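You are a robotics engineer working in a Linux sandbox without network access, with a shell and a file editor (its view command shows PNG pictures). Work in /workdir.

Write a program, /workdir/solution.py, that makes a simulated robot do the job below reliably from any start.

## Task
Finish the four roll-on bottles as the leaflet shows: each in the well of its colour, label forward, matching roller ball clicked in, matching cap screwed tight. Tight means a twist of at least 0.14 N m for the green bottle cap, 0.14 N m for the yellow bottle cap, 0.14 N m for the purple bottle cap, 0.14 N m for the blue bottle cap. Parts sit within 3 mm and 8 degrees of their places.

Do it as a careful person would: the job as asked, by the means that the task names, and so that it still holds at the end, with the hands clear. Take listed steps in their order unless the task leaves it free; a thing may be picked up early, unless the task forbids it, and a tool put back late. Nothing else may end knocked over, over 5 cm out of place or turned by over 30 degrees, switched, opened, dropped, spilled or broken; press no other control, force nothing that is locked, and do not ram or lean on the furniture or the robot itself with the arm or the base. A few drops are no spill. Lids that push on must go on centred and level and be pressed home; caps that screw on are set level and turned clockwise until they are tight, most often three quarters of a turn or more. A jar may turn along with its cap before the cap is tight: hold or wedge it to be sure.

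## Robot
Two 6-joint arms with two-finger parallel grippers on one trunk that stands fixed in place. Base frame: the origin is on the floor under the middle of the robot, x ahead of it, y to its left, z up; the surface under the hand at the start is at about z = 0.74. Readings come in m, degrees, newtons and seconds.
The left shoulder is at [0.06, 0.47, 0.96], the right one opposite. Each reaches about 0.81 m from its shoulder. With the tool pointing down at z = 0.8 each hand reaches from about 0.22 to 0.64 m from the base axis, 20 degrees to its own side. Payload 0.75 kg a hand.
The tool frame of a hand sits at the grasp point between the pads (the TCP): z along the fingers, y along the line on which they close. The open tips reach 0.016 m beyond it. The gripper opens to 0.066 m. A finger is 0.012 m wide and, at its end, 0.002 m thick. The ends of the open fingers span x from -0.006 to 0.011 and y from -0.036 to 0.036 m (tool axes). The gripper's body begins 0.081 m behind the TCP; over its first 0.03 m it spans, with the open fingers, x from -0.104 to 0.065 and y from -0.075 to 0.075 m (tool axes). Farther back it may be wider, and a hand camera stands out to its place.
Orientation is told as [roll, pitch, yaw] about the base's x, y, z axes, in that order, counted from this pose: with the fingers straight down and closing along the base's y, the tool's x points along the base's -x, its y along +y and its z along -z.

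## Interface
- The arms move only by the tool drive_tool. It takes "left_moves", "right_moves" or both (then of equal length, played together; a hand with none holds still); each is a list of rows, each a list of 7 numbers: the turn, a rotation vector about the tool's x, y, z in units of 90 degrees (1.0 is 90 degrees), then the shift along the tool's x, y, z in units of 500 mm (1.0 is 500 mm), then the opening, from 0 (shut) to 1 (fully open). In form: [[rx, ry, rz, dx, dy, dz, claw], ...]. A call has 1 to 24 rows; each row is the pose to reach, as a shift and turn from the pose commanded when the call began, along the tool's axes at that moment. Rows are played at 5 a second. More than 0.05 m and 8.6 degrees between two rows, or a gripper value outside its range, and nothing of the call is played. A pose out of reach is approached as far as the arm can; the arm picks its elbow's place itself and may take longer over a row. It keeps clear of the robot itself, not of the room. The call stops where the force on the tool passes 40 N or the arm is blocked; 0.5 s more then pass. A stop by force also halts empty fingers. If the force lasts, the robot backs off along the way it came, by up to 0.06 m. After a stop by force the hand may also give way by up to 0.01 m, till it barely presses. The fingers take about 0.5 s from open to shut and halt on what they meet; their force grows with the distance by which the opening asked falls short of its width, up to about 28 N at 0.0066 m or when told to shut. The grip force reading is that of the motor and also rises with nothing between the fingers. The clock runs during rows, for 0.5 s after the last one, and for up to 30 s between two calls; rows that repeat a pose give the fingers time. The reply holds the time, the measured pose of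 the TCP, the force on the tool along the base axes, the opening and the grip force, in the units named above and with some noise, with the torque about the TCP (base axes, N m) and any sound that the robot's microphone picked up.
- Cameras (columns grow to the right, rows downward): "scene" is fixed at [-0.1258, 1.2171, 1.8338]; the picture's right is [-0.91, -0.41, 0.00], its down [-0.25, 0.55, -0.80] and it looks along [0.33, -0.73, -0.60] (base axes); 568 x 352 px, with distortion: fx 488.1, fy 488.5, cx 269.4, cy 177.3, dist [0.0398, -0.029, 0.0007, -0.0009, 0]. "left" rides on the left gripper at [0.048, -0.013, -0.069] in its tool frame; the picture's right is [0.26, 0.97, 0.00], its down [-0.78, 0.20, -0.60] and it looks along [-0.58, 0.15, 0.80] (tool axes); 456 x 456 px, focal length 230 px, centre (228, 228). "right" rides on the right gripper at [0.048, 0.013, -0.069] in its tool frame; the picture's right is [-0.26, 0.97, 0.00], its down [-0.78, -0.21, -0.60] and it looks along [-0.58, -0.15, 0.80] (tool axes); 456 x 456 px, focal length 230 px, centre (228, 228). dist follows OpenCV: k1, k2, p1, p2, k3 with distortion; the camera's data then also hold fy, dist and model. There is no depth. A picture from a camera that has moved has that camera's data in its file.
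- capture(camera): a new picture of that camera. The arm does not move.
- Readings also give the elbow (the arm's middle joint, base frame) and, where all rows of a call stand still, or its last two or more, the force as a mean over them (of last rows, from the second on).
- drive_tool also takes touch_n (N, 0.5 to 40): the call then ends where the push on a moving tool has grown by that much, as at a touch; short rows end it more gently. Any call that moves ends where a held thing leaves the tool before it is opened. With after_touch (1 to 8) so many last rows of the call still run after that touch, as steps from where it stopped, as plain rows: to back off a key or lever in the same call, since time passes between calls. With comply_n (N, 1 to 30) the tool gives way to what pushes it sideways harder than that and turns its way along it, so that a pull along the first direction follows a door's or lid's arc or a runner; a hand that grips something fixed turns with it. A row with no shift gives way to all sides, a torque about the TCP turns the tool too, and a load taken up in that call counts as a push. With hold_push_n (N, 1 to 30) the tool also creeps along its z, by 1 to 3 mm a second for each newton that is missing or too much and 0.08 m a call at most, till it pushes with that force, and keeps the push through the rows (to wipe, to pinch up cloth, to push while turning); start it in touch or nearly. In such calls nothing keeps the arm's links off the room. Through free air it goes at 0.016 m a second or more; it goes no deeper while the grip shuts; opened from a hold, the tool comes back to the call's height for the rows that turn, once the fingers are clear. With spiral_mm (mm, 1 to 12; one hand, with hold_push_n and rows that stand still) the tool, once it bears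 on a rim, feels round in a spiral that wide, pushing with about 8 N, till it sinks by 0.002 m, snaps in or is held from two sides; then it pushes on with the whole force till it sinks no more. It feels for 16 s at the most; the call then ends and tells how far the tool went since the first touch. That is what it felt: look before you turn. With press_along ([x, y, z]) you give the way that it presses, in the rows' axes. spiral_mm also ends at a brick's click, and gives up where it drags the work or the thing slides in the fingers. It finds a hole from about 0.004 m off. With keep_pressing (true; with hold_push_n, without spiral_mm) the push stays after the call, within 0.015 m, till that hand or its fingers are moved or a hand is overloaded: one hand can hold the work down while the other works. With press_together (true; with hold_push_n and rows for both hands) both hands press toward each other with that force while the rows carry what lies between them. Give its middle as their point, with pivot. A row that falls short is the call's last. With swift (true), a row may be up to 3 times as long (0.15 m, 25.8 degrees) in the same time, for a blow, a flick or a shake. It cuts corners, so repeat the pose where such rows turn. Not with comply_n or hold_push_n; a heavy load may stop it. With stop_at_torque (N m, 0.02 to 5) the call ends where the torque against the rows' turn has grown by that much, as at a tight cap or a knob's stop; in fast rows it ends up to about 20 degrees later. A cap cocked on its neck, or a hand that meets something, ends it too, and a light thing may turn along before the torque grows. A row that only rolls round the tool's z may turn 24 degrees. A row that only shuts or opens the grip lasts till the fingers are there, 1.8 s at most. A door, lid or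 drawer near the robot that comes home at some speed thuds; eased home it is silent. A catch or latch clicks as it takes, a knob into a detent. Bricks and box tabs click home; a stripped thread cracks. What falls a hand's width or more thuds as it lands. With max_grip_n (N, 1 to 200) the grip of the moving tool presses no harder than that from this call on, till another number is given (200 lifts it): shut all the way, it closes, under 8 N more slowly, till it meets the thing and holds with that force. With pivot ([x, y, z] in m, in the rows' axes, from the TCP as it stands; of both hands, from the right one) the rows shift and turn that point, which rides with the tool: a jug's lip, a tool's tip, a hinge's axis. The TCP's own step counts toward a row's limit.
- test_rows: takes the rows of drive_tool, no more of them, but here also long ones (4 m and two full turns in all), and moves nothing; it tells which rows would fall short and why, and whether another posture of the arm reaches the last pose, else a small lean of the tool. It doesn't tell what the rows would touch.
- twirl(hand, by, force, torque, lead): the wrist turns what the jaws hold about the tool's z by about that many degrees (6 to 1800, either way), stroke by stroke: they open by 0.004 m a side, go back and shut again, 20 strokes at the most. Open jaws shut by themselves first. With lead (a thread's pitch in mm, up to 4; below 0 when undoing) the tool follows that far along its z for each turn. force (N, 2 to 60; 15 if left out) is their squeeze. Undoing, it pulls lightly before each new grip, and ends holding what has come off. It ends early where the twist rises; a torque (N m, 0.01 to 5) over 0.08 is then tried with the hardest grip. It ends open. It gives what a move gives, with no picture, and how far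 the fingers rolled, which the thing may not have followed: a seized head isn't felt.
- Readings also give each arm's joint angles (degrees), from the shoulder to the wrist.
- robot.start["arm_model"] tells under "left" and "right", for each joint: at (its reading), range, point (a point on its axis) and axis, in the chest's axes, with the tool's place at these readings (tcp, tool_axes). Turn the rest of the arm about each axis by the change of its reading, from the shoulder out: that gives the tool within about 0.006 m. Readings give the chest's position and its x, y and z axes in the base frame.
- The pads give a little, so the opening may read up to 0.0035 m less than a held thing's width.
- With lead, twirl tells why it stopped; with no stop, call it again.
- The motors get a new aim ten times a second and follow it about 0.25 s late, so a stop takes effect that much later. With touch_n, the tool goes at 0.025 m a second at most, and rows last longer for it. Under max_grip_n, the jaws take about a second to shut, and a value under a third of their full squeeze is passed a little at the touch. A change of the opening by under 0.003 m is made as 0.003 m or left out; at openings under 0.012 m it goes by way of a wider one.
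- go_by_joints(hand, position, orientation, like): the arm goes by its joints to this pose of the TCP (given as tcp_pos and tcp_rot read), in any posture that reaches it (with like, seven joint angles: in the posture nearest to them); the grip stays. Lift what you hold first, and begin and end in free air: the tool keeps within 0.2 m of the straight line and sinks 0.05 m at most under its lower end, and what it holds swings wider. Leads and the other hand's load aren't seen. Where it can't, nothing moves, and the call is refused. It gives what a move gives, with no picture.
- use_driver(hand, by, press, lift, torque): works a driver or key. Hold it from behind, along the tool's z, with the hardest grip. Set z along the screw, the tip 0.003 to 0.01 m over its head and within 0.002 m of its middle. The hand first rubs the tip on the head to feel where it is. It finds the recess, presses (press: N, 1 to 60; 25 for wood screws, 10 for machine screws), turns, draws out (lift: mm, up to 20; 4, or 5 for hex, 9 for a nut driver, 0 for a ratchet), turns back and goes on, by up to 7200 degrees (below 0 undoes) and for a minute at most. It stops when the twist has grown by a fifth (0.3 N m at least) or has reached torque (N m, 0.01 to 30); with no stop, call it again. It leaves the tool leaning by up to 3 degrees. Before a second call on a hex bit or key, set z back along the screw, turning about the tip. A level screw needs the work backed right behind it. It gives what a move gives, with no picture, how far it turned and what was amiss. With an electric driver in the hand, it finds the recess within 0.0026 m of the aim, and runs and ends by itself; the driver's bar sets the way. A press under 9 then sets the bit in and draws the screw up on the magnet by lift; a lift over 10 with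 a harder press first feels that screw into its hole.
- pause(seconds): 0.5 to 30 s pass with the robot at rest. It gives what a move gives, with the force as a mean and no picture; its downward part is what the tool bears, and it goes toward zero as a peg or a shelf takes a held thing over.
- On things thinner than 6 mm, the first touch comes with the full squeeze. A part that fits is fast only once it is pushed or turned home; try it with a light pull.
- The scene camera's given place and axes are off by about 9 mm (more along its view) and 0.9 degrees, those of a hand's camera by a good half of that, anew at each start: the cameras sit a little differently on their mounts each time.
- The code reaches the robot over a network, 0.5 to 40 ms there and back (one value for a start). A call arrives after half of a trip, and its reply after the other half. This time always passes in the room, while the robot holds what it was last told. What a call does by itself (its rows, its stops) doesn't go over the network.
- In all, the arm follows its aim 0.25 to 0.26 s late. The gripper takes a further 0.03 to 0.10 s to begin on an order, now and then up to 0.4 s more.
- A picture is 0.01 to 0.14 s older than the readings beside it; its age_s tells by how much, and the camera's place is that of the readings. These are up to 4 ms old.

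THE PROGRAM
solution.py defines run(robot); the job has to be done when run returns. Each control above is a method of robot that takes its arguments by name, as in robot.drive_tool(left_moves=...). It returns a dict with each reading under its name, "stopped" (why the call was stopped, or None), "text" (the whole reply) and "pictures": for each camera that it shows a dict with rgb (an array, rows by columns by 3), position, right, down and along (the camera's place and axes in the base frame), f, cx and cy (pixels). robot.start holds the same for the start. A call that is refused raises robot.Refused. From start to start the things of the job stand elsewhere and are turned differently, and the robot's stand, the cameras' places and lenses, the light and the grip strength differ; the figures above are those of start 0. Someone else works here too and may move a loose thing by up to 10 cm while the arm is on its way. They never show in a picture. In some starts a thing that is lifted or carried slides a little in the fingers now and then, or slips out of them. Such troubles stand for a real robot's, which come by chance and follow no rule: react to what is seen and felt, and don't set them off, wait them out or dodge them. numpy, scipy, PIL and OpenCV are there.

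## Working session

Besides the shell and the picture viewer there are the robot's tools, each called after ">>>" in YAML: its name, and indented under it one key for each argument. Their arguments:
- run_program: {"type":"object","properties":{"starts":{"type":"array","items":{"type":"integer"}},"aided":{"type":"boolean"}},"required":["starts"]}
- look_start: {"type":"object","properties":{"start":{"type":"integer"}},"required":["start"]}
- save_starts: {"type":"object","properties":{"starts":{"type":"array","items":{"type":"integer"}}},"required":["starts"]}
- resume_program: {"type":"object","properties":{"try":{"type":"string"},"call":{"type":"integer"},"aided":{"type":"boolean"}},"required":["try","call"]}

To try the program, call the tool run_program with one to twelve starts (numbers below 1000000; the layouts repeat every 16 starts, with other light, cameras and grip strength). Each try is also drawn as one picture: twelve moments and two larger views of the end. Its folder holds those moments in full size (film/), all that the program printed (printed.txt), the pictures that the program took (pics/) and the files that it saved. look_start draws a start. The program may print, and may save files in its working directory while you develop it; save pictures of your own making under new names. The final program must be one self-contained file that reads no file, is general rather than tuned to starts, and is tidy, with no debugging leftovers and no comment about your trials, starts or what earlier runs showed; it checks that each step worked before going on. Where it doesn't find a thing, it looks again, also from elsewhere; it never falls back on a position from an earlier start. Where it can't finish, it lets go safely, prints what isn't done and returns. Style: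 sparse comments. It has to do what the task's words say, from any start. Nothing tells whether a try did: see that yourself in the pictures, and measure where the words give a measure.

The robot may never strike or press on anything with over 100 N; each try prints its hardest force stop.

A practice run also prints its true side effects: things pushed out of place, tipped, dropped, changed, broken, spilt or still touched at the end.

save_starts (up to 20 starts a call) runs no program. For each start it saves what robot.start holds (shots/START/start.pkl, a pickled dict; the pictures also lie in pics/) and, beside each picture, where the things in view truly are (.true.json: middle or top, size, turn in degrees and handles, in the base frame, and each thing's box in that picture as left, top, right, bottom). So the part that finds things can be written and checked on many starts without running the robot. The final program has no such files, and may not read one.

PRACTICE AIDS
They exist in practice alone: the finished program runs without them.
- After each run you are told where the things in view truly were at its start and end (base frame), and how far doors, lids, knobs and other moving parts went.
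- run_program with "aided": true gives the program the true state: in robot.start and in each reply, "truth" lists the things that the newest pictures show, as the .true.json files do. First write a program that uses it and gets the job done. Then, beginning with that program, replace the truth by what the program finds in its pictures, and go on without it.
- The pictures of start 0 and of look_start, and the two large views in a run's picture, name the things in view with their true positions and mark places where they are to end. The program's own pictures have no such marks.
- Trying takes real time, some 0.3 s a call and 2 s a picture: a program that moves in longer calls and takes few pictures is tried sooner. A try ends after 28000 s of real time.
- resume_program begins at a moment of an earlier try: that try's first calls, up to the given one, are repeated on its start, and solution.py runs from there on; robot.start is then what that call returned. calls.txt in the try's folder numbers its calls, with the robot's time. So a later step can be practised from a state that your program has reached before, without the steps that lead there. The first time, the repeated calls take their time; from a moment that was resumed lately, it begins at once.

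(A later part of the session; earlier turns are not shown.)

View /workdir/runs/002_start1/pics/000_scene.png

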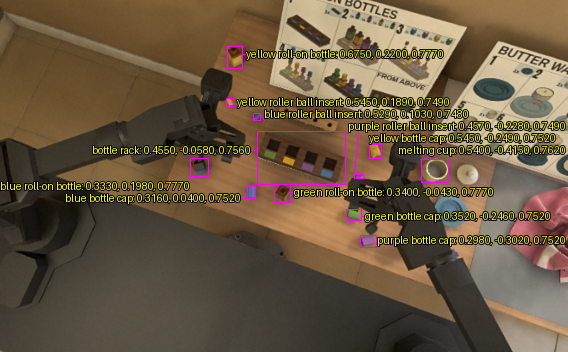

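```bash
cd /workdir; mkdir -p dev v; cat > dev/mont.py <<'E'
import pickle, numpy as np, cv2, json
S=[pickle.load(open(f'shots/{i}/start.pkl','rb')) for i in range(16)]
for part in range(2):
    ims=[]
    for i in range(part*8,part*8+8):
        im=S[i]['pictures']['scene']['rgb'].copy()
        im=cv2.resize(im,(568,352))
        cv2.putText(im,str(i),(5,20),0,0.7,(255,255,0),2)
        ims.append(im)
    ims.append(np.zeros_like(ims[0]))
    M=np.vstack([np.hstack(ims[r*3:r*3+3]) for r in range(3)])
    cv2.imwrite(f'v/scene{part}.png',M[...,::-1])
for i in range(16):
    p=S[i]['pictures']
    print(i,p['scene']['position'],p['scene']['rgb'].shape,p['scene']['f'],p['left']['rgb'].shape,p['left']['f'],p['right']['f'],'dist' in p['left'], S[i]['left_tcp_pos'],S[i]['right_tcp_pos'],S[i]['chest position'],S[i]['arm_model']['left']['point'][1])
E
python3 dev/mont.py
cat > dev/truth.py <<'E'
import json,glob
for i in range(16):
    d={}
    for f in glob.glob(f'shots/{i}/pics/*.true.json'):
        for t in json.load(open(f))['things']: d[t['name']]=t
    print('---',i)
    for n in sorted(d,key=lambda n:n.split()[::-1]):
        t=d[n]; print(f"  {n:28s}",t['centre'],t['size'],t['yaw'],t['tilt'],t['foot_top_z'],{k:v for k,v in t.items() if k not in('name','centre','size','yaw','tilt','foot_top_z','box')} or '')
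E
python3 dev/truth.py
```

```text
0 [-0.1258  1.2171  1.8338] (352, 568, 3) 488.1 (456, 456, 3) 230.4 230.4 False [0.3098, 0.1712, 1.06] [0.3391, -0.0953, 0.9819] [0.0002, -0.0001, 0.96] [0.06, 0.47, 0.0]
1 [ 0.1926 -0.0692  1.7607] (352, 568, 3) 368.4 (456, 456, 3) 230.4 230.4 False [0.3329, 0.1168, 1.0472] [0.3392, -0.2432, 1.014] [-0.0001, -0.0, 0.9601] [0.06, 0.47, 0.0]
2 [0.2288 0.6808 1.4726] (352, 568, 3) 450.7 (456, 456, 3) 230.4 230.4 False [0.3278, 0.1322, 1.0528] [0.3107, -0.1676, 1.0551] [0.0, -0.0001, 0.9601] [0.06, 0.47, 0.0]
3 [ 0.1737 -0.5831  1.4208] (352, 568, 3) 454.6 (456, 456, 3) 230.4 230.4 False [0.3527, 0.2248, 1.0794] [0.3338, -0.1126, 1.0499] [0.0002, 0.0001, 0.96] [0.06, 0.47, 0.0]
4 [-0.0795 -0.4471  1.7927] (352, 568, 3) 488.1 (456, 456, 3) 230.4 230.4 False [0.3195, 0.1525, 1.0607] [0.3817, -0.232, 1.0216] [-0.0, 0.0, 0.96] [0.06, 0.47, 0.0]
5 [0.2827 0.7645 1.3919] (352, 568, 3) 488.1 (456, 456, 3) 230.4 230.4 False [0.4137, 0.3316, 1.045] [0.3499, -0.04, 0.9582] [-0.0001, -0.0002, 0.96] [0.06, 0.47, 0.0]
6 [ 0.1055 -0.9711  1.5273] (352, 568, 3) 488.1 (456, 456, 3) 230.4 230.4 False [0.3279, 0.1294, 1.0014] [0.4333, -0.3073, 0.9894] [-0.0002, -0.0001, 0.9598] [0.06, 0.47, 0.0]
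7 [0.2001 0.5714 1.3889] (352, 568, 3) 488.1 (456, 456, 3) 230.4 230.4 False [0.3358, 0.1078, 1.014] [0.4101, -0.309, 1.0574] [-0.0, 0.0, 0.96] [0.06, 0.47, 0.0]
8 [0.1477 0.6904 1.8531] (352, 568, 3) 488.1 (456, 456, 3) 230.4 230.4 False [0.3098, 0.1693, 1.0512] [0.3318, -0.1195, 1.0184] [0.0001, -0.0, 0.9599] [0.06, 0.47, 0.0]
9 [0.2369 0.5993 1.3812] (352, 568, 3) 488.1 (456, 456, 3) 230.4 230.4 False [0.2809, 0.0641, 1.0466] [0.4481, -0.3185, 0.9921] [-0.0001, 0.0, 0.96] [0.06, 0.47, 0.0]
10 [ 0.1534 -0.0284  1.7036] (352, 568, 3) 389.6 (456, 456, 3) 230.4 230.4 False [0.3629, 0.2061, 0.9977] [0.3343, -0.1108, 0.9825] [0.0002, 0.0, 0.9598] [0.06, 0.47, 0.0]
11 [0.2656 0.7162 1.3001] (352, 568, 3) 488.1 (456, 456, 3) 230.4 230.4 False [0.3766, 0.1797, 1.009] [0.3265, -0.1326, 1.0078] [-0.0001, -0.0, 0.96] [0.06, 0.47, 0.0]
12 [ 0.2075 -0.6208  1.3808] (352, 568, 3) 431.3 (456, 456, 3) 230.4 230.4 False [0.327, 0.1324, 0.9876] [0.3178, -0.1528, 1.0277] [-0.0001, -0.0001, 0.9601] [0.06, 0.47, 0.0]
13 [0.0873 0.7246 1.3816] (352, 568, 3) 488.1 (456, 456, 3) 230.4 230.4 False [0.2613, 0.1244, 1.0776] [0.335, -0.1087, 1.014] [-0.0, -0.0, 0.9599] [0.06, 0.47, 0.0]
14 [0.1302 0.2701 1.7273] (352, 568, 3) 418.5 (456, 456, 3) 230.4 230.4 False [0.3762, 0.3955, 1.0724] [0.3524, 0.0066, 0.9586] [-0.0, 0.0001, 0.9599] [0.06, 0.47, 0.0]
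15 [0.2113 0.6453 1.3803] (352, 568, 3) 488.1 (456, 456, 3) 230.4 230.4 False [0.311, 0.1696, 1.0858] [0.3372, -0.1018, 0.9895] [0.0001, -0.0, 0.9598] [0.06, 0.47, 0.0]
--- 0
  blue roll-on bottle          [0.558, 0.153, 0.777] [0.03, 0.03, 0.074] -100.0 0 [0.74, 0.814] 
  green roll-on bottle         [0.382, 0.087, 0.777] [0.03, 0.03, 0.074] -26.0 0 [0.74, 0.814] 
  purple roll-on bottle        [0.322, 0.28, 0.777] [0.03, 0.03, 0.074] 37.0 0 [0.74, 0.814] 
  yellow roll-on bottle        [0.431, -0.139, 0.777] [0.03, 0.03, 0.074] 155.0 0 [0.74, 0.814] 
  blue bottle cap              [0.563, -0.267, 0.752] [0.025, 0.025, 0.033] 157.0 90 [0.74, 0.765] 
  green bottle cap             [0.509, -0.134, 0.752] [0.025, 0.025, 0.033] 77.0 90 [0.74, 0.765] 
  purple bottle cap            [0.331, -0.264, 0.752] [0.025, 0.025, 0.033] -41.0 90 [0.74, 0.765] 
  yellow bottle cap            [0.308, 0.012, 0.752] [0.025, 0.025, 0.033] 50.0 90 [0.74, 0.765] 
  warmer chimney               [0.34, -0.37, 0.767] [0.058, 0.058, 0.055] -90.0 0 [0.74, 0.795] 
  brass collar                 [0.435, -0.335, 0.747] [0.058, 0.058, 0.015] -90.0 0 [0.74, 0.755] 
  roller holder                [0.575, 0.01, 0.746] [0.172, 0.032, 0.012] -90.0 0 [0.74, 0.752] 
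  blue roller ball insert      [0.497, 0.268, 0.748] [0.018, 0.018, 0.023] -138.0 95 [0.737, 0.76] 
  green roller ball insert     [0.571, -0.195, 0.748] [0.018, 0.018, 0.023] -18.0 95 [0.737, 0.76] 
  purple roller ball insert    [0.37, 0.171, 0.749] [0.018, 0.018, 0.023] -48.0 95 [0.739, 0.758] 
  yellow roller ball insert    [0.309, -0.077, 0.749] [0.018, 0.018, 0.023] -117.0 95 [0.739, 0.758] 
  bottle rack                  [0.466, 0.049, 0.756] [0.236, 0.076, 0.032] -91.0 0 [0.74, 0.772] 
--- 1
  blue roll-on bottle          [0.333, 0.198, 0.777] [0.03, 0.03, 0.074] 49.0 0 [0.74, 0.814] 
  green roll-on bottle         [0.34, -0.043, 0.777] [0.03, 0.03, 0.074] -12.0 0 [0.74, 0.814] 
  purple roll-on bottle        [0.439, 0.229, 0.777] [0.03, 0.03, 0.074] 44.0 0 [0.74, 0.814] 
  yellow roll-on bottle        [0.675, 0.22, 0.777] [0.03, 0.03, 0.074] -41.0 0 [0.74, 0.814] 
  blue bottle cap              [0.316, 0.04, 0.752] [0.025, 0.025, 0.033] 19.0 90 [0.74, 0.765] 
  green bottle cap             [0.352, -0.246, 0.752] [0.025, 0.025, 0.033] -87.0 90 [0.74, 0.765] 
  purple bottle cap            [0.298, -0.302, 0.752] [0.025, 0.025, 0.033] 123.0 90 [0.74, 0.765] 
  yellow bottle cap            [0.545, -0.249, 0.752] [0.025, 0.025, 0.033] -145.0 90 [0.74, 0.765] 
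  warmer chimney               [0.34, -0.42, 0.767] [0.058, 0.058, 0.055] -90.0 0 [0.74, 0.795] 
  brass collar                 [0.435, -0.385, 0.747] [0.058, 0.058, 0.015] -90.0 0 [0.74, 0.755] 
  melting cup                  [0.54, -0.415, 0.762] [0.057, 0.057, 0.044] -90.0 0 [0.74, 0.784] 
  blue roller ball insert      [0.529, 0.103, 0.748] [0.018, 0.018, 0.023] 83.0 95 [0.737, 0.76] 
  green roller ball insert     [0.394, 0.175, 0.748] [0.018, 0.018, 0.023] 129.0 95 [0.737, 0.76] 
  purple roller ball insert    [0.457, -0.228, 0.749] [0.018, 0.018, 0.023] 107.0 95 [0.739, 0.758] 
  yellow roller ball insert    [0.545, 0.189, 0.749] [0.018, 0.018, 0.023] -134.0 95 [0.739, 0.758] 
  bottle rack                  [0.455, -0.058, 0.756] [0.236, 0.076, 0.032] -90.0 0 [0.74, 0.772] 
--- 2
  blue roll-on bottle          [0.352, 0.148, 0.777] [0.03, 0.03, 0.074] 52.0 0 [0.74, 0.814] 
  green roll-on bottle         [0.572, 0.252, 0.777] [0.03, 0.03, 0.074] -157.0 0 [0.74, 0.814] 
  purple roll-on bottle        [0.52, 0.131, 0.777] [0.03, 0.03, 0.074] 160.0 0 [0.74, 0.814] 
  yellow roll-on bottle        [0.41, 0.317, 0.777] [0.03, 0.03, 0.074] 21.0 0 [0.74, 0.814] 
  blue bottle cap              [0.503, -0.083, 0.752] [0.025, 0.025, 0.033] 109.0 90 [0.74, 0.765] 
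  green bottle cap             [0.486, -0.209, 0.752] [0.025, 0.025, 0.033] -117.0 90 [0.74, 0.765] 
  purple bottle cap            [0.38, -0.087, 0.752] [0.025, 0.025, 0.033] -92.0 90 [0.74, 0.765] 
  yellow bottle cap            [0.376, -0.212, 0.752] [0.025, 0.025, 0.033] -11.0 90 [0.74, 0.765] 
  warmer chimney               [0.34, -0.32, 0.767] [0.058, 0.058, 0.055] -90.0 0 [0.74, 0.795] 
  brass collar                 [0.435, -0.285, 0.747] [0.058, 0.058, 0.015] -90.0 0 [0.74, 0.755] 
  blue roller ball insert      [0.348, 0.011, 0.748] [0.018, 0.018, 0.023] 147.0 95 [0.737, 0.76] 
  green roller ball insert     [0.525, 0.34, 0.748] [0.018, 0.018, 0.023] -128.0 95 [0.737, 0.76] 
  purple roller ball insert    [0.282, -0.061, 0.749] [0.018, 0.018, 0.023] 97.0 95 [0.739, 0.758] 
  yellow roller ball insert    [0.301, 0.107, 0.749] [0.018, 0.018, 0.023] -29.0 95 [0.739, 0.758] 
  tea light                    [0.33, -0.41, 0.748] [0.038, 0.038, 0.016] -90.0 0 [0.74, 0.756] 
  bottle rack                  [0.438, 0.088, 0.756] [0.236, 0.076, 0.032] -89.0 0 [0.74, 0.772] 
--- 3
  blue roll-on bottle          [0.379, 0.303, 0.777] [0.03, 0.03, 0.074] -135.0 0 [0.74, 0.814] 
  green roll-on bottle         [0.494, -0.034, 0.777] [0.03, 0.03, 0.074] 98.0 0 [0.74, 0.814] 
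  purple roll-on bottle        [0.336, 0.14, 0.777] [0.03, 0.03, 0.074] -28.0 0 [0.74, 0.814] 
  yellow roll-on bottle        [0.437, 0.214, 0.777] [0.03, 0.03, 0.074] 127.0 0 [0.74, 0.814] 
  blue bottle cap              [0.419, 0.122, 0.752] [0.025, 0.025, 0.033] -163.0 90 [0.74, 0.765] 
  green bottle cap             [0.351, -0.129, 0.752] [0.025, 0.025, 0.033] 159.0 90 [0.74, 0.765] 
  purple bottle cap            [0.477, -0.195, 0.752] [0.025, 0.025, 0.033] 70.0 90 [0.74, 0.765] 
  yellow bottle cap            [0.62, -0.213, 0.752] [0.025, 0.025, 0.033] -34.0 90 [0.74, 0.765] 
  warmer chimney               [0.39, -0.32, 0.767] [0.058, 0.058, 0.055] -90.0 0 [0.74, 0.795] 
  brass collar                 [0.485, -0.285, 0.747] [0.058, 0.058, 0.015] -90.0 0 [0.74, 0.755] 
  blue roller ball insert      [0.421, -0.072, 0.748] [0.018, 0.018, 0.023] 118.0 95 [0.737, 0.76] 
  green roller ball insert     [0.594, -0.076, 0.748] [0.018, 0.018, 0.023] 32.0 95 [0.737, 0.76] 
  purple roller ball insert    [0.512, -0.081, 0.749] [0.018, 0.018, 0.023] 5.0 95 [0.739, 0.758] 
  yellow roller ball insert    [0.536, 0.331, 0.749] [0.018, 0.018, 0.023] 8.0 95 [0.739, 0.758] 
  tea light                    [0.38, -0.41, 0.748] [0.038, 0.038, 0.016] -90.0 0 [0.74, 0.756] 
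  bottle rack                  [0.537, 0.163, 0.756] [0.236, 0.076, 0.032] -89.0 0 [0.74, 0.772] 
--- 4
  blue roll-on bottle          [0.442, 0.306, 0.777] [0.03, 0.03, 0.074] -58.0 0 [0.74, 0.814] 
  green roll-on bottle         [0.543, 0.237, 0.777] [0.03, 0.03, 0.074] -94.0 0 [0.74, 0.814] 
  purple roll-on bottle        [0.426, 0.211, 0.777] [0.03, 0.03, 0.074] -79.0 0 [0.74, 0.814] 
  yellow roll-on bottle        [0.524, 0.148, 0.777] [0.03, 0.03, 0.074] 178.0 0 [0.74, 0.814] 
  blue bottle cap              [0.582, -0.133, 0.752] [0.025, 0.025, 0.033] -180.0 90 [0.74, 0.765] 
  green bottle cap             [0.503, -0.119, 0.752] [0.025, 0.025, 0.033] 161.0 90 [0.74, 0.765] 
  purple bottle cap            [0.342, -0.155, 0.752] [0.025, 0.025, 0.033] -100.0 90 [0.74, 0.765] 
  yellow bottle cap            [0.309, 0.197, 0.752] [0.025, 0.025, 0.033] -56.0 90 [0.74, 0.765] 
  warmer chimney               [0.34, -0.32, 0.767] [0.058, 0.058, 0.055] -90.0 0 [0.74, 0.795] 
  brass collar                 [0.435, -0.285, 0.747] [0.058, 0.058, 0.015] -90.0 0 [0.74, 0.755] 
  melting cup                  [0.54, -0.315, 0.762] [0.057, 0.057, 0.044] -90.0 0 [0.74, 0.784] 
  blue roller ball insert      [0.349, 0.044, 0.748] [0.018, 0.018, 0.023] -103.0 95 [0.737, 0.76] 
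  green roller ball insert     [0.358, 0.253, 0.748] [0.018, 0.018, 0.023] 155.0 95 [0.737, 0.76] 
  purple roller ball insert    [0.446, -0.188, 0.749] [0.018, 0.018, 0.023] -93.0 95 [0.739, 0.758] 
  yellow roller ball insert    [0.492, -0.164, 0.749] [0.018, 0.018, 0.023] 96.0 95 [0.739, 0.758] 
  bottle rack                  [0.441, 0.044, 0.756] [0.236, 0.076, 0.032] -89.0 0 [0.74, 0.772] 
--- 5
  blue roll-on bottle          [0.379, 0.209, 0.777] [0.03, 0.03, 0.074] 48.0 0 [0.74, 0.814] 
  green roll-on bottle         [0.459, 0.316, 0.777] [0.03, 0.03, 0.074] 93.0 0 [0.74, 0.814] 
  purple roll-on bottle        [0.595, 0.289, 0.777] [0.03, 0.03, 0.074] -162.0 0 [0.74, 0.814] 
  yellow roll-on bottle        [0.58, -0.056, 0.777] [0.03, 0.03, 0.074] 129.0 0 [0.74, 0.814] 
  blue bottle cap              [0.375, 0.029, 0.752] [0.025, 0.025, 0.033] -176.0 90 [0.74, 0.765] 
  green bottle cap             [0.41, -0.061, 0.752] [0.025, 0.025, 0.033] -71.0 90 [0.74, 0.765] 
  purple bottle cap            [0.572, 0.062, 0.752] [0.025, 0.025, 0.033] -162.0 90 [0.74, 0.765] 
  yellow bottle cap            [0.33, 0.141, 0.752] [0.025, 0.025, 0.033] 10.0 90 [0.74, 0.765] 
  warmer chimney               [0.39, -0.27, 0.767] [0.058, 0.058, 0.055] -90.0 0 [0.74, 0.795] 
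  brass collar                 [0.485, -0.235, 0.747] [0.058, 0.058, 0.015] -90.0 0 [0.74, 0.755] 
  roller holder                [0.625, 0.11, 0.746] [0.172, 0.032, 0.012] -90.0 0 [0.74, 0.752] 
  blue roller ball insert      [0.498, 0.378, 0.748] [0.018, 0.018, 0.023] -148.0 95 [0.737, 0.76] 
  green roller ball insert     [0.324, 0.207, 0.748] [0.018, 0.018, 0.023] 127.0 95 [0.737, 0.76] 
  purple roller ball insert    [0.402, 0.308, 0.749] [0.018, 0.018, 0.023] -22.0 95 [0.739, 0.758] 
  yellow roller ball insert    [0.536, 0.268, 0.749] [0.018, 0.018, 0.023] 158.0 95 [0.739, 0.758] 
  bottle rack                  [0.495, 0.09, 0.756] [0.236, 0.076, 0.032] -88.0 0 [0.74, 0.772] 
--- 6
  warmer base                  [0.5, -0.44, 0.747] [0.086, 0.086, 0.014] -90.0 0 [0.74, 0.754] 
  blue roll-on bottle          [0.392, 0.201, 0.777] [0.03, 0.03, 0.074] 84.0 0 [0.74, 0.814] 
  green roll-on bottle         [0.528, 0.167, 0.777] [0.03, 0.03, 0.074] -11.0 0 [0.74, 0.814] 
  purple roll-on bottle        [0.407, 0.148, 0.777] [0.03, 0.03, 0.074] 34.0 0 [0.74, 0.814] 
  yellow roll-on bottle        [0.534, 0.221, 0.777] [0.03, 0.03, 0.074] 144.0 0 [0.74, 0.814] 
  blue bottle cap              [0.51, -0.242, 0.752] [0.025, 0.025, 0.033] 172.0 90 [0.74, 0.765] 
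  green bottle cap             [0.347, -0.159, 0.752] [0.025, 0.025, 0.033] -136.0 90 [0.74, 0.765] 
  purple bottle cap            [0.41, -0.273, 0.752] [0.025, 0.025, 0.033] 148.0 90 [0.74, 0.765] 
  yellow bottle cap            [0.461, -0.048, 0.752] [0.025, 0.025, 0.033] -131.0 90 [0.74, 0.765] 
  warmer chimney               [0.39, -0.37, 0.767] [0.058, 0.058, 0.055] -90.0 0 [0.74, 0.795] 
  brass collar                 [0.485, -0.335, 0.747] [0.058, 0.058, 0.015] -90.0 0 [0.74, 0.755] 
  blue roller ball insert      [0.358, -0.255, 0.748] [0.018, 0.018, 0.023] -76.0 95 [0.737, 0.76] 
  green roller ball insert     [0.507, -0.127, 0.748] [0.018, 0.018, 0.023] 51.0 95 [0.737, 0.76] 
  purple roller ball insert    [0.59, -0.151, 0.749] [0.018, 0.018, 0.023] -63.0 95 [0.739, 0.758] 
  yellow roller ball insert    [0.546, -0.075, 0.749] [0.018, 0.018, 0.023] 19.0 95 [0.739, 0.758] 
  bottle rack                  [0.455, 0.042, 0.756] [0.236, 0.076, 0.032] 0.0 0 [0.74, 0.772] 
--- 7
  blue roll-on bottle          [0.559, 0.176, 0.777] [0.03, 0.03, 0.074] 24.0 0 [0.74, 0.814] 
  green roll-on bottle         [0.575, 0.08, 0.777] [0.03, 0.03, 0.074] -107.0 0 [0.74, 0.814] 
  purple roll-on bottle        [0.501, 0.141, 0.777] [0.03, 0.03, 0.074] -31.0 0 [0.74, 0.814] 
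  yellow roll-on bottle        [0.344, -0.012, 0.777] [0.03, 0.03, 0.074] -13.0 0 [0.74, 0.814] 
  blue bottle cap              [0.524, -0.042, 0.752] [0.025, 0.025, 0.033] 85.0 90 [0.74, 0.765] 
  green bottle cap             [0.569, -0.248, 0.752] [0.025, 0.025, 0.033] 154.0 90 [0.74, 0.765] 
  purple bottle cap            [0.463, -0.272, 0.752] [0.025, 0.025, 0.033] 77.0 90 [0.74, 0.765] 
  yellow bottle cap            [0.333, -0.304, 0.752] [0.025, 0.025, 0.033] -26.0 90 [0.74, 0.765] 
  warmer chimney               [0.34, -0.42, 0.767] [0.058, 0.058, 0.055] -90.0 0 [0.74, 0.795] 
  brass collar                 [0.435, -0.385, 0.747] [0.058, 0.058, 0.015] -90.0 0 [0.74, 0.755] 
  melting cup                  [0.54, -0.415, 0.762] [0.057, 0.057, 0.044] -90.0 0 [0.74, 0.784] 
  blue roller ball insert      [0.403, -0.234, 0.748] [0.018, 0.018, 0.023] -152.0 95 [0.737, 0.76] 
  green roller ball insert     [0.526, 0.018, 0.749] [0.018, 0.018, 0.023] -38.0 95 [0.739, 0.758] 
  purple roller ball insert    [0.319, -0.204, 0.749] [0.018, 0.018, 0.023] -76.0 95 [0.739, 0.758] 
  yellow roller ball insert    [0.518, 0.095, 0.749] [0.018, 0.018, 0.023] 179.0 95 [0.739, 0.758] 
  bottle rack                  [0.454, -0.04, 0.756] [0.236, 0.076, 0.032] -90.0 0 [0.74, 0.772] 
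--- 8
  blue roll-on bottle          [0.436, 0.049, 0.777] [0.03, 0.03, 0.074] -111.0 0 [0.74, 0.814] 
  green roll-on bottle         [0.585, 0.262, 0.777] [0.03, 0.03, 0.074] 81.0 0 [0.74, 0.814] 
  purple roll-on bottle        [0.34, 0.198, 0.777] [0.03, 0.03, 0.074] 39.0 0 [0.74, 0.814] 
  yellow roll-on bottle        [0.448, 0.281, 0.777] [0.03, 0.03, 0.074] -87.0 0 [0.74, 0.814] 
  blue bottle cap              [0.364, -0.046, 0.752] [0.025, 0.025, 0.033] -10.0 90 [0.74, 0.765] 
  green bottle cap             [0.594, -0.269, 0.752] [0.025, 0.025, 0.033] -129.0 90 [0.74, 0.765] 
  purple bottle cap            [0.519, -0.212, 0.752] [0.025, 0.025, 0.033] 45.0 90 [0.74, 0.765] 
  yellow bottle cap            [0.451, -0.233, 0.752] [0.025, 0.025, 0.033] -177.0 90 [0.74, 0.765] 
  warmer chimney               [0.39, -0.37, 0.767] [0.058, 0.058, 0.055] -90.0 0 [0.74, 0.795] 
  brass collar                 [0.485, -0.335, 0.747] [0.058, 0.058, 0.015] -90.0 0 [0.74, 0.755] 
  roller holder                [0.625, 0.01, 0.746] [0.172, 0.032, 0.012] -90.0 0 [0.74, 0.752] 
  blue roller ball insert      [0.52, 0.27, 0.748] [0.018, 0.018, 0.023] 123.0 95 [0.737, 0.76] 
  green roller ball insert     [0.359, 0.072, 0.748] [0.018, 0.018, 0.023] 125.0 95 [0.737, 0.76] 
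  purple roller ball insert    [0.395, 0.26, 0.749] [0.018, 0.018, 0.023] -15.0 95 [0.739, 0.758] 
  yellow roller ball insert    [0.496, 0.184, 0.749] [0.018, 0.018, 0.023] -87.0 95 [0.739, 0.758] 
  bottle rack                  [0.517, -0.023, 0.756] [0.236, 0.076, 0.032] -91.0 0 [0.74, 0.772] 
--- 9
  blue roll-on bottle          [0.566, 0.225, 0.777] [0.03, 0.03, 0.074] -90.0 0 [0.74, 0.814] 
  green roll-on bottle         [0.403, 0.241, 0.777] [0.03, 0.03, 0.074] -118.0 0 [0.74, 0.814] 
  purple roll-on bottle        [0.377, -0.093, 0.777] [0.03, 0.03, 0.074] 152.0 0 [0.74, 0.814] 
  yellow roll-on bottle        [0.289, 0.169, 0.777] [0.03, 0.03, 0.074] -68.0 0 [0.74, 0.814] 
  blue bottle cap              [0.55, -0.263, 0.752] [0.025, 0.025, 0.033] -23.0 90 [0.74, 0.765] 
  green bottle cap             [0.427, -0.236, 0.752] [0.025, 0.025, 0.033] 47.0 90 [0.74, 0.765] 
  purple bottle cap            [0.534, -0.208, 0.752] [0.025, 0.025, 0.033] -44.0 90 [0.74, 0.765] 
  yellow bottle cap            [0.31, -0.095, 0.752] [0.025, 0.025, 0.033] -98.0 90 [0.74, 0.765] 
  warmer chimney               [0.34, -0.42, 0.767] [0.058, 0.058, 0.055] -90.0 0 [0.74, 0.795] 
  brass collar                 [0.435, -0.385, 0.747] [0.058, 0.058, 0.015] -90.0 0 [0.74, 0.755] 
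  melting cup                  [0.54, -0.415, 0.762] [0.057, 0.057, 0.044] -90.0 0 [0.74, 0.784] 
  blue roller ball insert      [0.461, -0.086, 0.748] [0.018, 0.018, 0.023] 100.0 95 [0.737, 0.76] 
  green roller ball insert     [0.546, 0.135, 0.748] [0.018, 0.018, 0.023] 161.0 95 [0.737, 0.76] 
  purple roller ball insert    [0.422, 0.115, 0.749] [0.018, 0.018, 0.023] -93.0 95 [0.739, 0.758] 
  yellow roller ball insert    [0.498, -0.272, 0.749] [0.018, 0.018, 0.023] -50.0 95 [0.739, 0.758] 
  bottle rack                  [0.411, 0.003, 0.756] [0.236, 0.076, 0.032] 176.0 0 [0.74, 0.772] 
--- 10
  blue roll-on bottle          [0.576, 0.316, 0.777] [0.03, 0.03, 0.074] -66.0 0 [0.74, 0.814] 
  green roll-on bottle         [0.406, -0.031, 0.777] [0.03, 0.03, 0.074] 6.0 0 [0.74, 0.814] 
  purple roll-on bottle        [0.634, 0.264, 0.777] [0.03, 0.03, 0.074] 145.0 0 [0.74, 0.814] 
  yellow roll-on bottle        [0.369, 0.041, 0.777] [0.03, 0.03, 0.074] 40.0 0 [0.74, 0.814] 
  blue bottle cap              [0.434, 0.165, 0.752] [0.025, 0.025, 0.033] 79.0 90 [0.74, 0.765] 
  green bottle cap             [0.384, -0.222, 0.752] [0.025, 0.025, 0.033] -30.0 90 [0.74, 0.765] 
  purple bottle cap            [0.482, -0.102, 0.752] [0.025, 0.025, 0.033] -167.0 90 [0.74, 0.765] 
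  yellow bottle cap            [0.398, -0.097, 0.752] [0.025, 0.025, 0.033] 140.0 90 [0.74, 0.765] 
  warmer chimney               [0.39, -0.32, 0.767] [0.058, 0.058, 0.055] -90.0 0 [0.74, 0.795] 
  brass collar                 [0.485, -0.285, 0.747] [0.058, 0.058, 0.015] -90.0 0 [0.74, 0.755] 
  blue roller ball insert      [0.321, -0.013, 0.748] [0.018, 0.018, 0.023] -154.0 95 [0.737, 0.76] 
  green roller ball insert     [0.371, 0.257, 0.748] [0.018, 0.018, 0.023] 94.0 95 [0.737, 0.76] 
  purple roller ball insert    [0.539, -0.196, 0.749] [0.018, 0.018, 0.023] -149.0 95 [0.739, 0.758] 
  yellow roller ball insert    [0.384, 0.176, 0.749] [0.018, 0.018, 0.023] 76.0 95 [0.739, 0.758] 
  tea light                    [0.38, -0.41, 0.748] [0.038, 0.038, 0.016] -90.0 0 [0.74, 0.756] 
  bottle rack                  [0.523, 0.107, 0.756] [0.236, 0.076, 0.032] -97.0 0 [0.74, 0.772] 
--- 11
  blue roll-on bottle          [0.568, 0.213, 0.777] [0.03, 0.03, 0.074] -86.0 0 [0.74, 0.814] 
  green roll-on bottle         [0.493, 0.233, 0.777] [0.03, 0.03, 0.074] 127.0 0 [0.74, 0.814] 
  purple roll-on bottle        [0.395, 0.091, 0.777] [0.03, 0.03, 0.074] 95.0 0 [0.74, 0.814] 
  yellow roll-on bottle        [0.34, 0.235, 0.777] [0.03, 0.03, 0.074] 22.0 0 [0.74, 0.814] 
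  blue bottle cap              [0.348, 0.017, 0.752] [0.025, 0.025, 0.033] -160.0 90 [0.74, 0.765] 
  green bottle cap             [0.521, -0.197, 0.752] [0.025, 0.025, 0.033] -165.0 90 [0.74, 0.765] 
  purple bottle cap            [0.54, -0.119, 0.752] [0.025, 0.025, 0.033] -134.0 90 [0.74, 0.765] 
  yellow bottle cap            [0.374, -0.067, 0.752] [0.025, 0.025, 0.033] 10.0 90 [0.74, 0.765] 
  warmer chimney               [0.39, -0.32, 0.767] [0.058, 0.058, 0.055] -90.0 0 [0.74, 0.795] 
  brass collar                 [0.485, -0.285, 0.747] [0.058, 0.058, 0.015] -90.0 0 [0.74, 0.755] 
  blue roller ball insert      [0.505, 0.3, 0.749] [0.018, 0.018, 0.023] -69.0 95 [0.739, 0.758] 
  green roller ball insert     [0.576, 0.04, 0.748] [0.018, 0.018, 0.023] 27.0 95 [0.737, 0.76] 
  purple roller ball insert    [0.577, -0.063, 0.749] [0.018, 0.018, 0.023] -60.0 95 [0.739, 0.758] 
  yellow roller ball insert    [0.331, 0.096, 0.749] [0.018, 0.018, 0.023] 149.0 95 [0.739, 0.758] 
  tea light                    [0.38, -0.41, 0.748] [0.038, 0.038, 0.016] -90.0 0 [0.74, 0.756] 
  bottle rack                  [0.504, 0.06, 0.756] [0.236, 0.076, 0.032] -90.0 0 [0.74, 0.772] 
--- 12
  blue roll-on bottle          [0.564, 0.228, 0.777] [0.03, 0.03, 0.074] 111.0 0 [0.74, 0.814] 
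  green roll-on bottle         [0.587, 0.114, 0.777] [0.03, 0.03, 0.074] 104.0 0 [0.74, 0.814] 
  purple roll-on bottle        [0.484, 0.222, 0.777] [0.03, 0.03, 0.074] -144.0 0 [0.74, 0.814] 
  yellow roll-on bottle        [0.355, 0.203, 0.777] [0.03, 0.03, 0.074] -13.0 0 [0.74, 0.814] 
  blue bottle cap              [0.381, -0.176, 0.752] [0.025, 0.025, 0.033] -124.0 90 [0.74, 0.765] 
  green bottle cap             [0.616, -0.19, 0.752] [0.025, 0.025, 0.033] -29.0 90 [0.74, 0.765] 
  purple bottle cap            [0.542, -0.196, 0.752] [0.025, 0.025, 0.033] -68.0 90 [0.74, 0.765] 
  yellow bottle cap            [0.463, -0.243, 0.752] [0.025, 0.025, 0.033] -95.0 90 [0.74, 0.765] 
  warmer chimney               [0.39, -0.42, 0.767] [0.058, 0.058, 0.055] -90.0 0 [0.74, 0.795] 
  brass collar                 [0.485, -0.385, 0.747] [0.058, 0.058, 0.015] -90.0 0 [0.74, 0.755] 
  roller holder                [0.625, -0.04, 0.746] [0.172, 0.032, 0.012] -90.0 0 [0.74, 0.752] 
  blue roller ball insert      [0.56, -0.275, 0.748] [0.018, 0.018, 0.023] -139.0 95 [0.737, 0.76] 
  green roller ball insert     [0.363, -0.231, 0.748] [0.018, 0.018, 0.023] 94.0 95 [0.737, 0.76] 
  purple roller ball insert    [0.455, -0.181, 0.749] [0.018, 0.018, 0.023] 10.0 95 [0.739, 0.758] 
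  yellow roller ball insert    [0.473, 0.159, 0.749] [0.018, 0.018, 0.023] 40.0 95 [0.739, 0.758] 
  bottle rack                  [0.494, -0.014, 0.756] [0.236, 0.076, 0.032] 98.0 0 [0.74, 0.772] 
--- 13
  blue roll-on bottle          [0.61, 0.29, 0.777] [0.03, 0.03, 0.074] 155.0 0 [0.74, 0.814] 
  green roll-on bottle         [0.514, 0.238, 0.777] [0.03, 0.03, 0.074] 156.0 0 [0.74, 0.814] 
  purple roll-on bottle        [0.281, 0.049, 0.777] [0.03, 0.03, 0.074] 85.0 0 [0.74, 0.814] 
  yellow roll-on bottle        [0.34, 0.268, 0.777] [0.03, 0.03, 0.074] -85.0 0 [0.74, 0.814] 
  blue bottle cap              [0.331, 0.126, 0.752] [0.025, 0.025, 0.033] -64.0 90 [0.74, 0.765] 
  green bottle cap             [0.585, -0.079, 0.752] [0.025, 0.025, 0.033] 90.0 90 [0.74, 0.765] 
  purple bottle cap            [0.444, -0.197, 0.752] [0.025, 0.025, 0.033] 152.0 90 [0.74, 0.765] 
  yellow bottle cap            [0.297, -0.066, 0.752] [0.025, 0.025, 0.033] -39.0 90 [0.74, 0.765] 
  warmer chimney               [0.34, -0.32, 0.767] [0.058, 0.058, 0.055] -90.0 0 [0.74, 0.795] 
  brass collar                 [0.435, -0.285, 0.747] [0.058, 0.058, 0.015] -90.0 0 [0.74, 0.755] 
  melting cup                  [0.54, -0.315, 0.762] [0.057, 0.057, 0.044] -90.0 0 [0.74, 0.784] 
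  blue roller ball insert      [0.361, -0.041, 0.748] [0.018, 0.018, 0.023] 105.0 95 [0.737, 0.76] 
  green roller ball insert     [0.377, 0.327, 0.748] [0.018, 0.018, 0.023] -156.0 95 [0.737, 0.76] 
  purple roller ball insert    [0.361, -0.103, 0.749] [0.018, 0.018, 0.023] -148.0 95 [0.739, 0.758] 
  yellow roller ball insert    [0.5, 0.307, 0.749] [0.018, 0.018, 0.023] 113.0 95 [0.739, 0.758] 
  bottle rack                  [0.453, 0.06, 0.756] [0.236, 0.076, 0.032] -93.0 0 [0.74, 0.772] 
--- 14
  blue roll-on bottle          [0.303, 0.302, 0.777] [0.03, 0.03, 0.074] -137.0 0 [0.74, 0.814] 
  green roll-on bottle         [0.236, 0.237, 0.777] [0.03, 0.03, 0.074] 84.0 0 [0.74, 0.814] 
  purple roll-on bottle        [0.339, 0.234, 0.777] [0.03, 0.03, 0.074] 57.0 0 [0.74, 0.814] 
  yellow roll-on bottle        [0.615, 0.387, 0.777] [0.03, 0.03, 0.074] 163.0 0 [0.74, 0.814] 
  blue bottle cap              [0.394, -0.138, 0.752] [0.025, 0.025, 0.033] 50.0 90 [0.74, 0.765] 
  green bottle cap             [0.478, 0.25, 0.752] [0.025, 0.025, 0.033] 156.0 90 [0.74, 0.765] 
  purple bottle cap            [0.337, -0.057, 0.752] [0.025, 0.025, 0.033] -40.0 90 [0.74, 0.765] 
  yellow bottle cap            [0.399, -0.079, 0.752] [0.025, 0.025, 0.033] 79.0 90 [0.74, 0.765] 
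  warmer chimney               [0.29, -0.27, 0.767] [0.058, 0.058, 0.055] -90.0 0 [0.74, 0.795] 
  brass collar                 [0.385, -0.235, 0.747] [0.058, 0.058, 0.015] -90.0 0 [0.74, 0.755] 
  roller holder                [0.525, 0.11, 0.746] [0.172, 0.032, 0.012] -90.0 0 [0.74, 0.752] 
  blue roller ball insert      [0.451, -0.071, 0.748] [0.018, 0.018, 0.023] -4.0 95 [0.737, 0.76] 
  green roller ball insert     [0.576, 0.295, 0.748] [0.018, 0.018, 0.023] 78.0 95 [0.737, 0.76] 
  purple roller ball insert    [0.399, 0.253, 0.749] [0.018, 0.018, 0.023] 115.0 95 [0.739, 0.758] 
  yellow roller ball insert    [0.419, 0.326, 0.749] [0.018, 0.018, 0.023] 174.0 95 [0.739, 0.758] 
  bottle rack                  [0.342, 0.095, 0.756] [0.236, 0.076, 0.032] -32.0 0 [0.74, 0.772] 
--- 15
  blue roll-on bottle          [0.502, 0.259, 0.777] [0.03, 0.03, 0.074] -72.0 0 [0.74, 0.814] 
  green roll-on bottle         [0.4, 0.276, 0.777] [0.03, 0.03, 0.074] 178.0 0 [0.74, 0.814] 
  purple roll-on bottle        [0.317, 0.209, 0.777] [0.03, 0.03, 0.074] -76.0 0 [0.74, 0.814] 
  yellow roll-on bottle        [0.569, 0.164, 0.777] [0.03, 0.03, 0.074] 24.0 0 [0.74, 0.814] 
  blue bottle cap              [0.427, -0.237, 0.752] [0.025, 0.025, 0.033] 60.0 90 [0.74, 0.765] 
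  green bottle cap             [0.502, 0.102, 0.752] [0.025, 0.025, 0.033] -151.0 90 [0.74, 0.765] 
  purple bottle cap            [0.358, -0.248, 0.752] [0.025, 0.025, 0.033] -120.0 90 [0.74, 0.765] 
  yellow bottle cap            [0.51, -0.18, 0.752] [0.025, 0.025, 0.033] -178.0 90 [0.74, 0.765] 
  warmer chimney               [0.34, -0.37, 0.767] [0.058, 0.058, 0.055] -90.0 0 [0.74, 0.795] 
  brass collar                 [0.435, -0.335, 0.747] [0.058, 0.058, 0.015] -90.0 0 [0.74, 0.755] 
  roller holder                [0.575, 0.01, 0.746] [0.172, 0.032, 0.012] -90.0 0 [0.74, 0.752] 
  blue roller ball insert      [0.576, -0.15, 0.748] [0.018, 0.018, 0.023] 101.0 95 [0.737, 0.76] 
  green roller ball insert     [0.386, 0.178, 0.748] [0.018, 0.018, 0.023] -150.0 95 [0.737, 0.76] 
  purple roller ball insert    [0.495, -0.032, 0.749] [0.018, 0.018, 0.023] 55.0 95 [0.739, 0.758] 
  yellow roller ball insert    [0.472, 0.196, 0.749] [0.018, 0.018, 0.023] -51.0 95 [0.739, 0.758] 
  bottle rack                  [0.377, 0.026, 0.756] [0.236, 0.076, 0.032] 115.0 0 [0.74, 0.772] 
```

View /workdir/v/scene0.png

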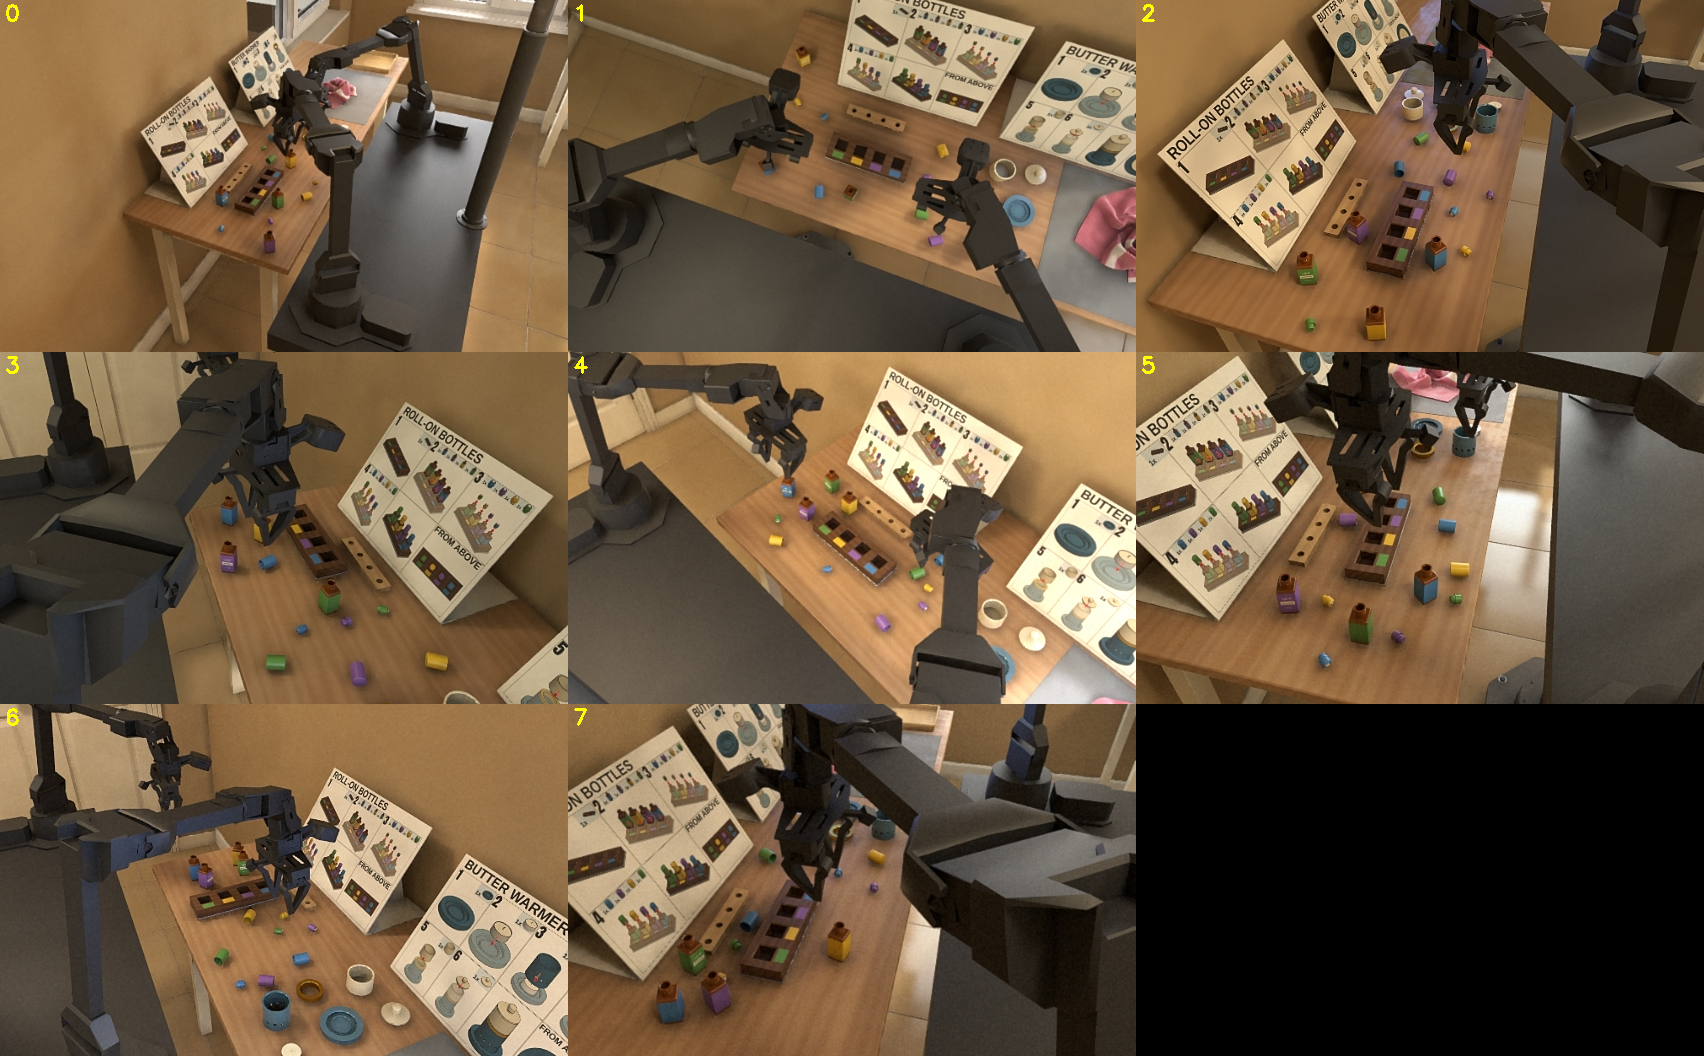

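View /workdir/v/scene1.png

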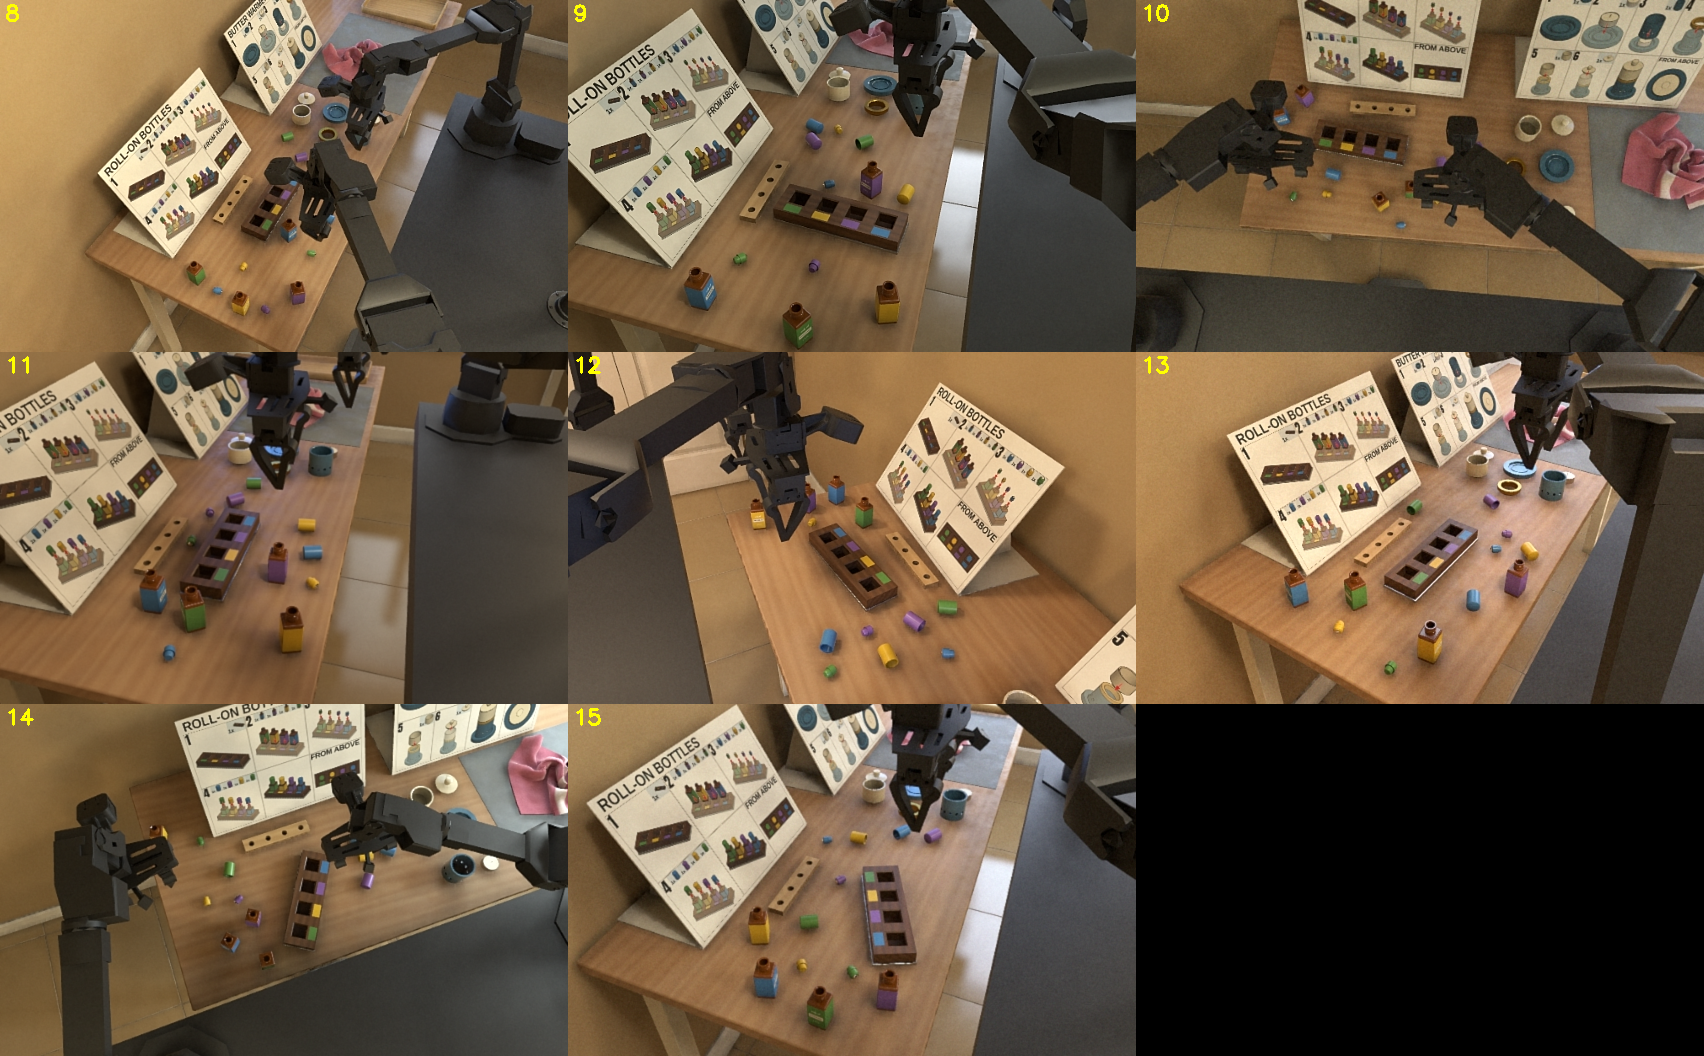

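```bash
cd /workdir; cat > dev/mont2.py <<'E'
import pickle, numpy as np, cv2, json
S=[pickle.load(open(f'shots/{i}/start.pkl','rb')) for i in range(16)]
ims=[]
for i,c in [(5,'right'),(14,'right'),(10,'right'),(12,'left'),(6,'left'),(10,'left')]:
    im=S[i]['pictures'][c]['rgb'].copy()
    im=cv2.resize(im[::-1,::-1],None,fx=1.4,fy=1.4,interpolation=cv2.INTER_CUBIC)
    ims.append(im)
M=np.vstack([np.hstack(ims[r*3:r*3+3]) for r in range(2)])
cv2.imwrite('v/a.png',M[...,::-1])
E
python3 dev/mont2.py
```

```text
(no output)
```

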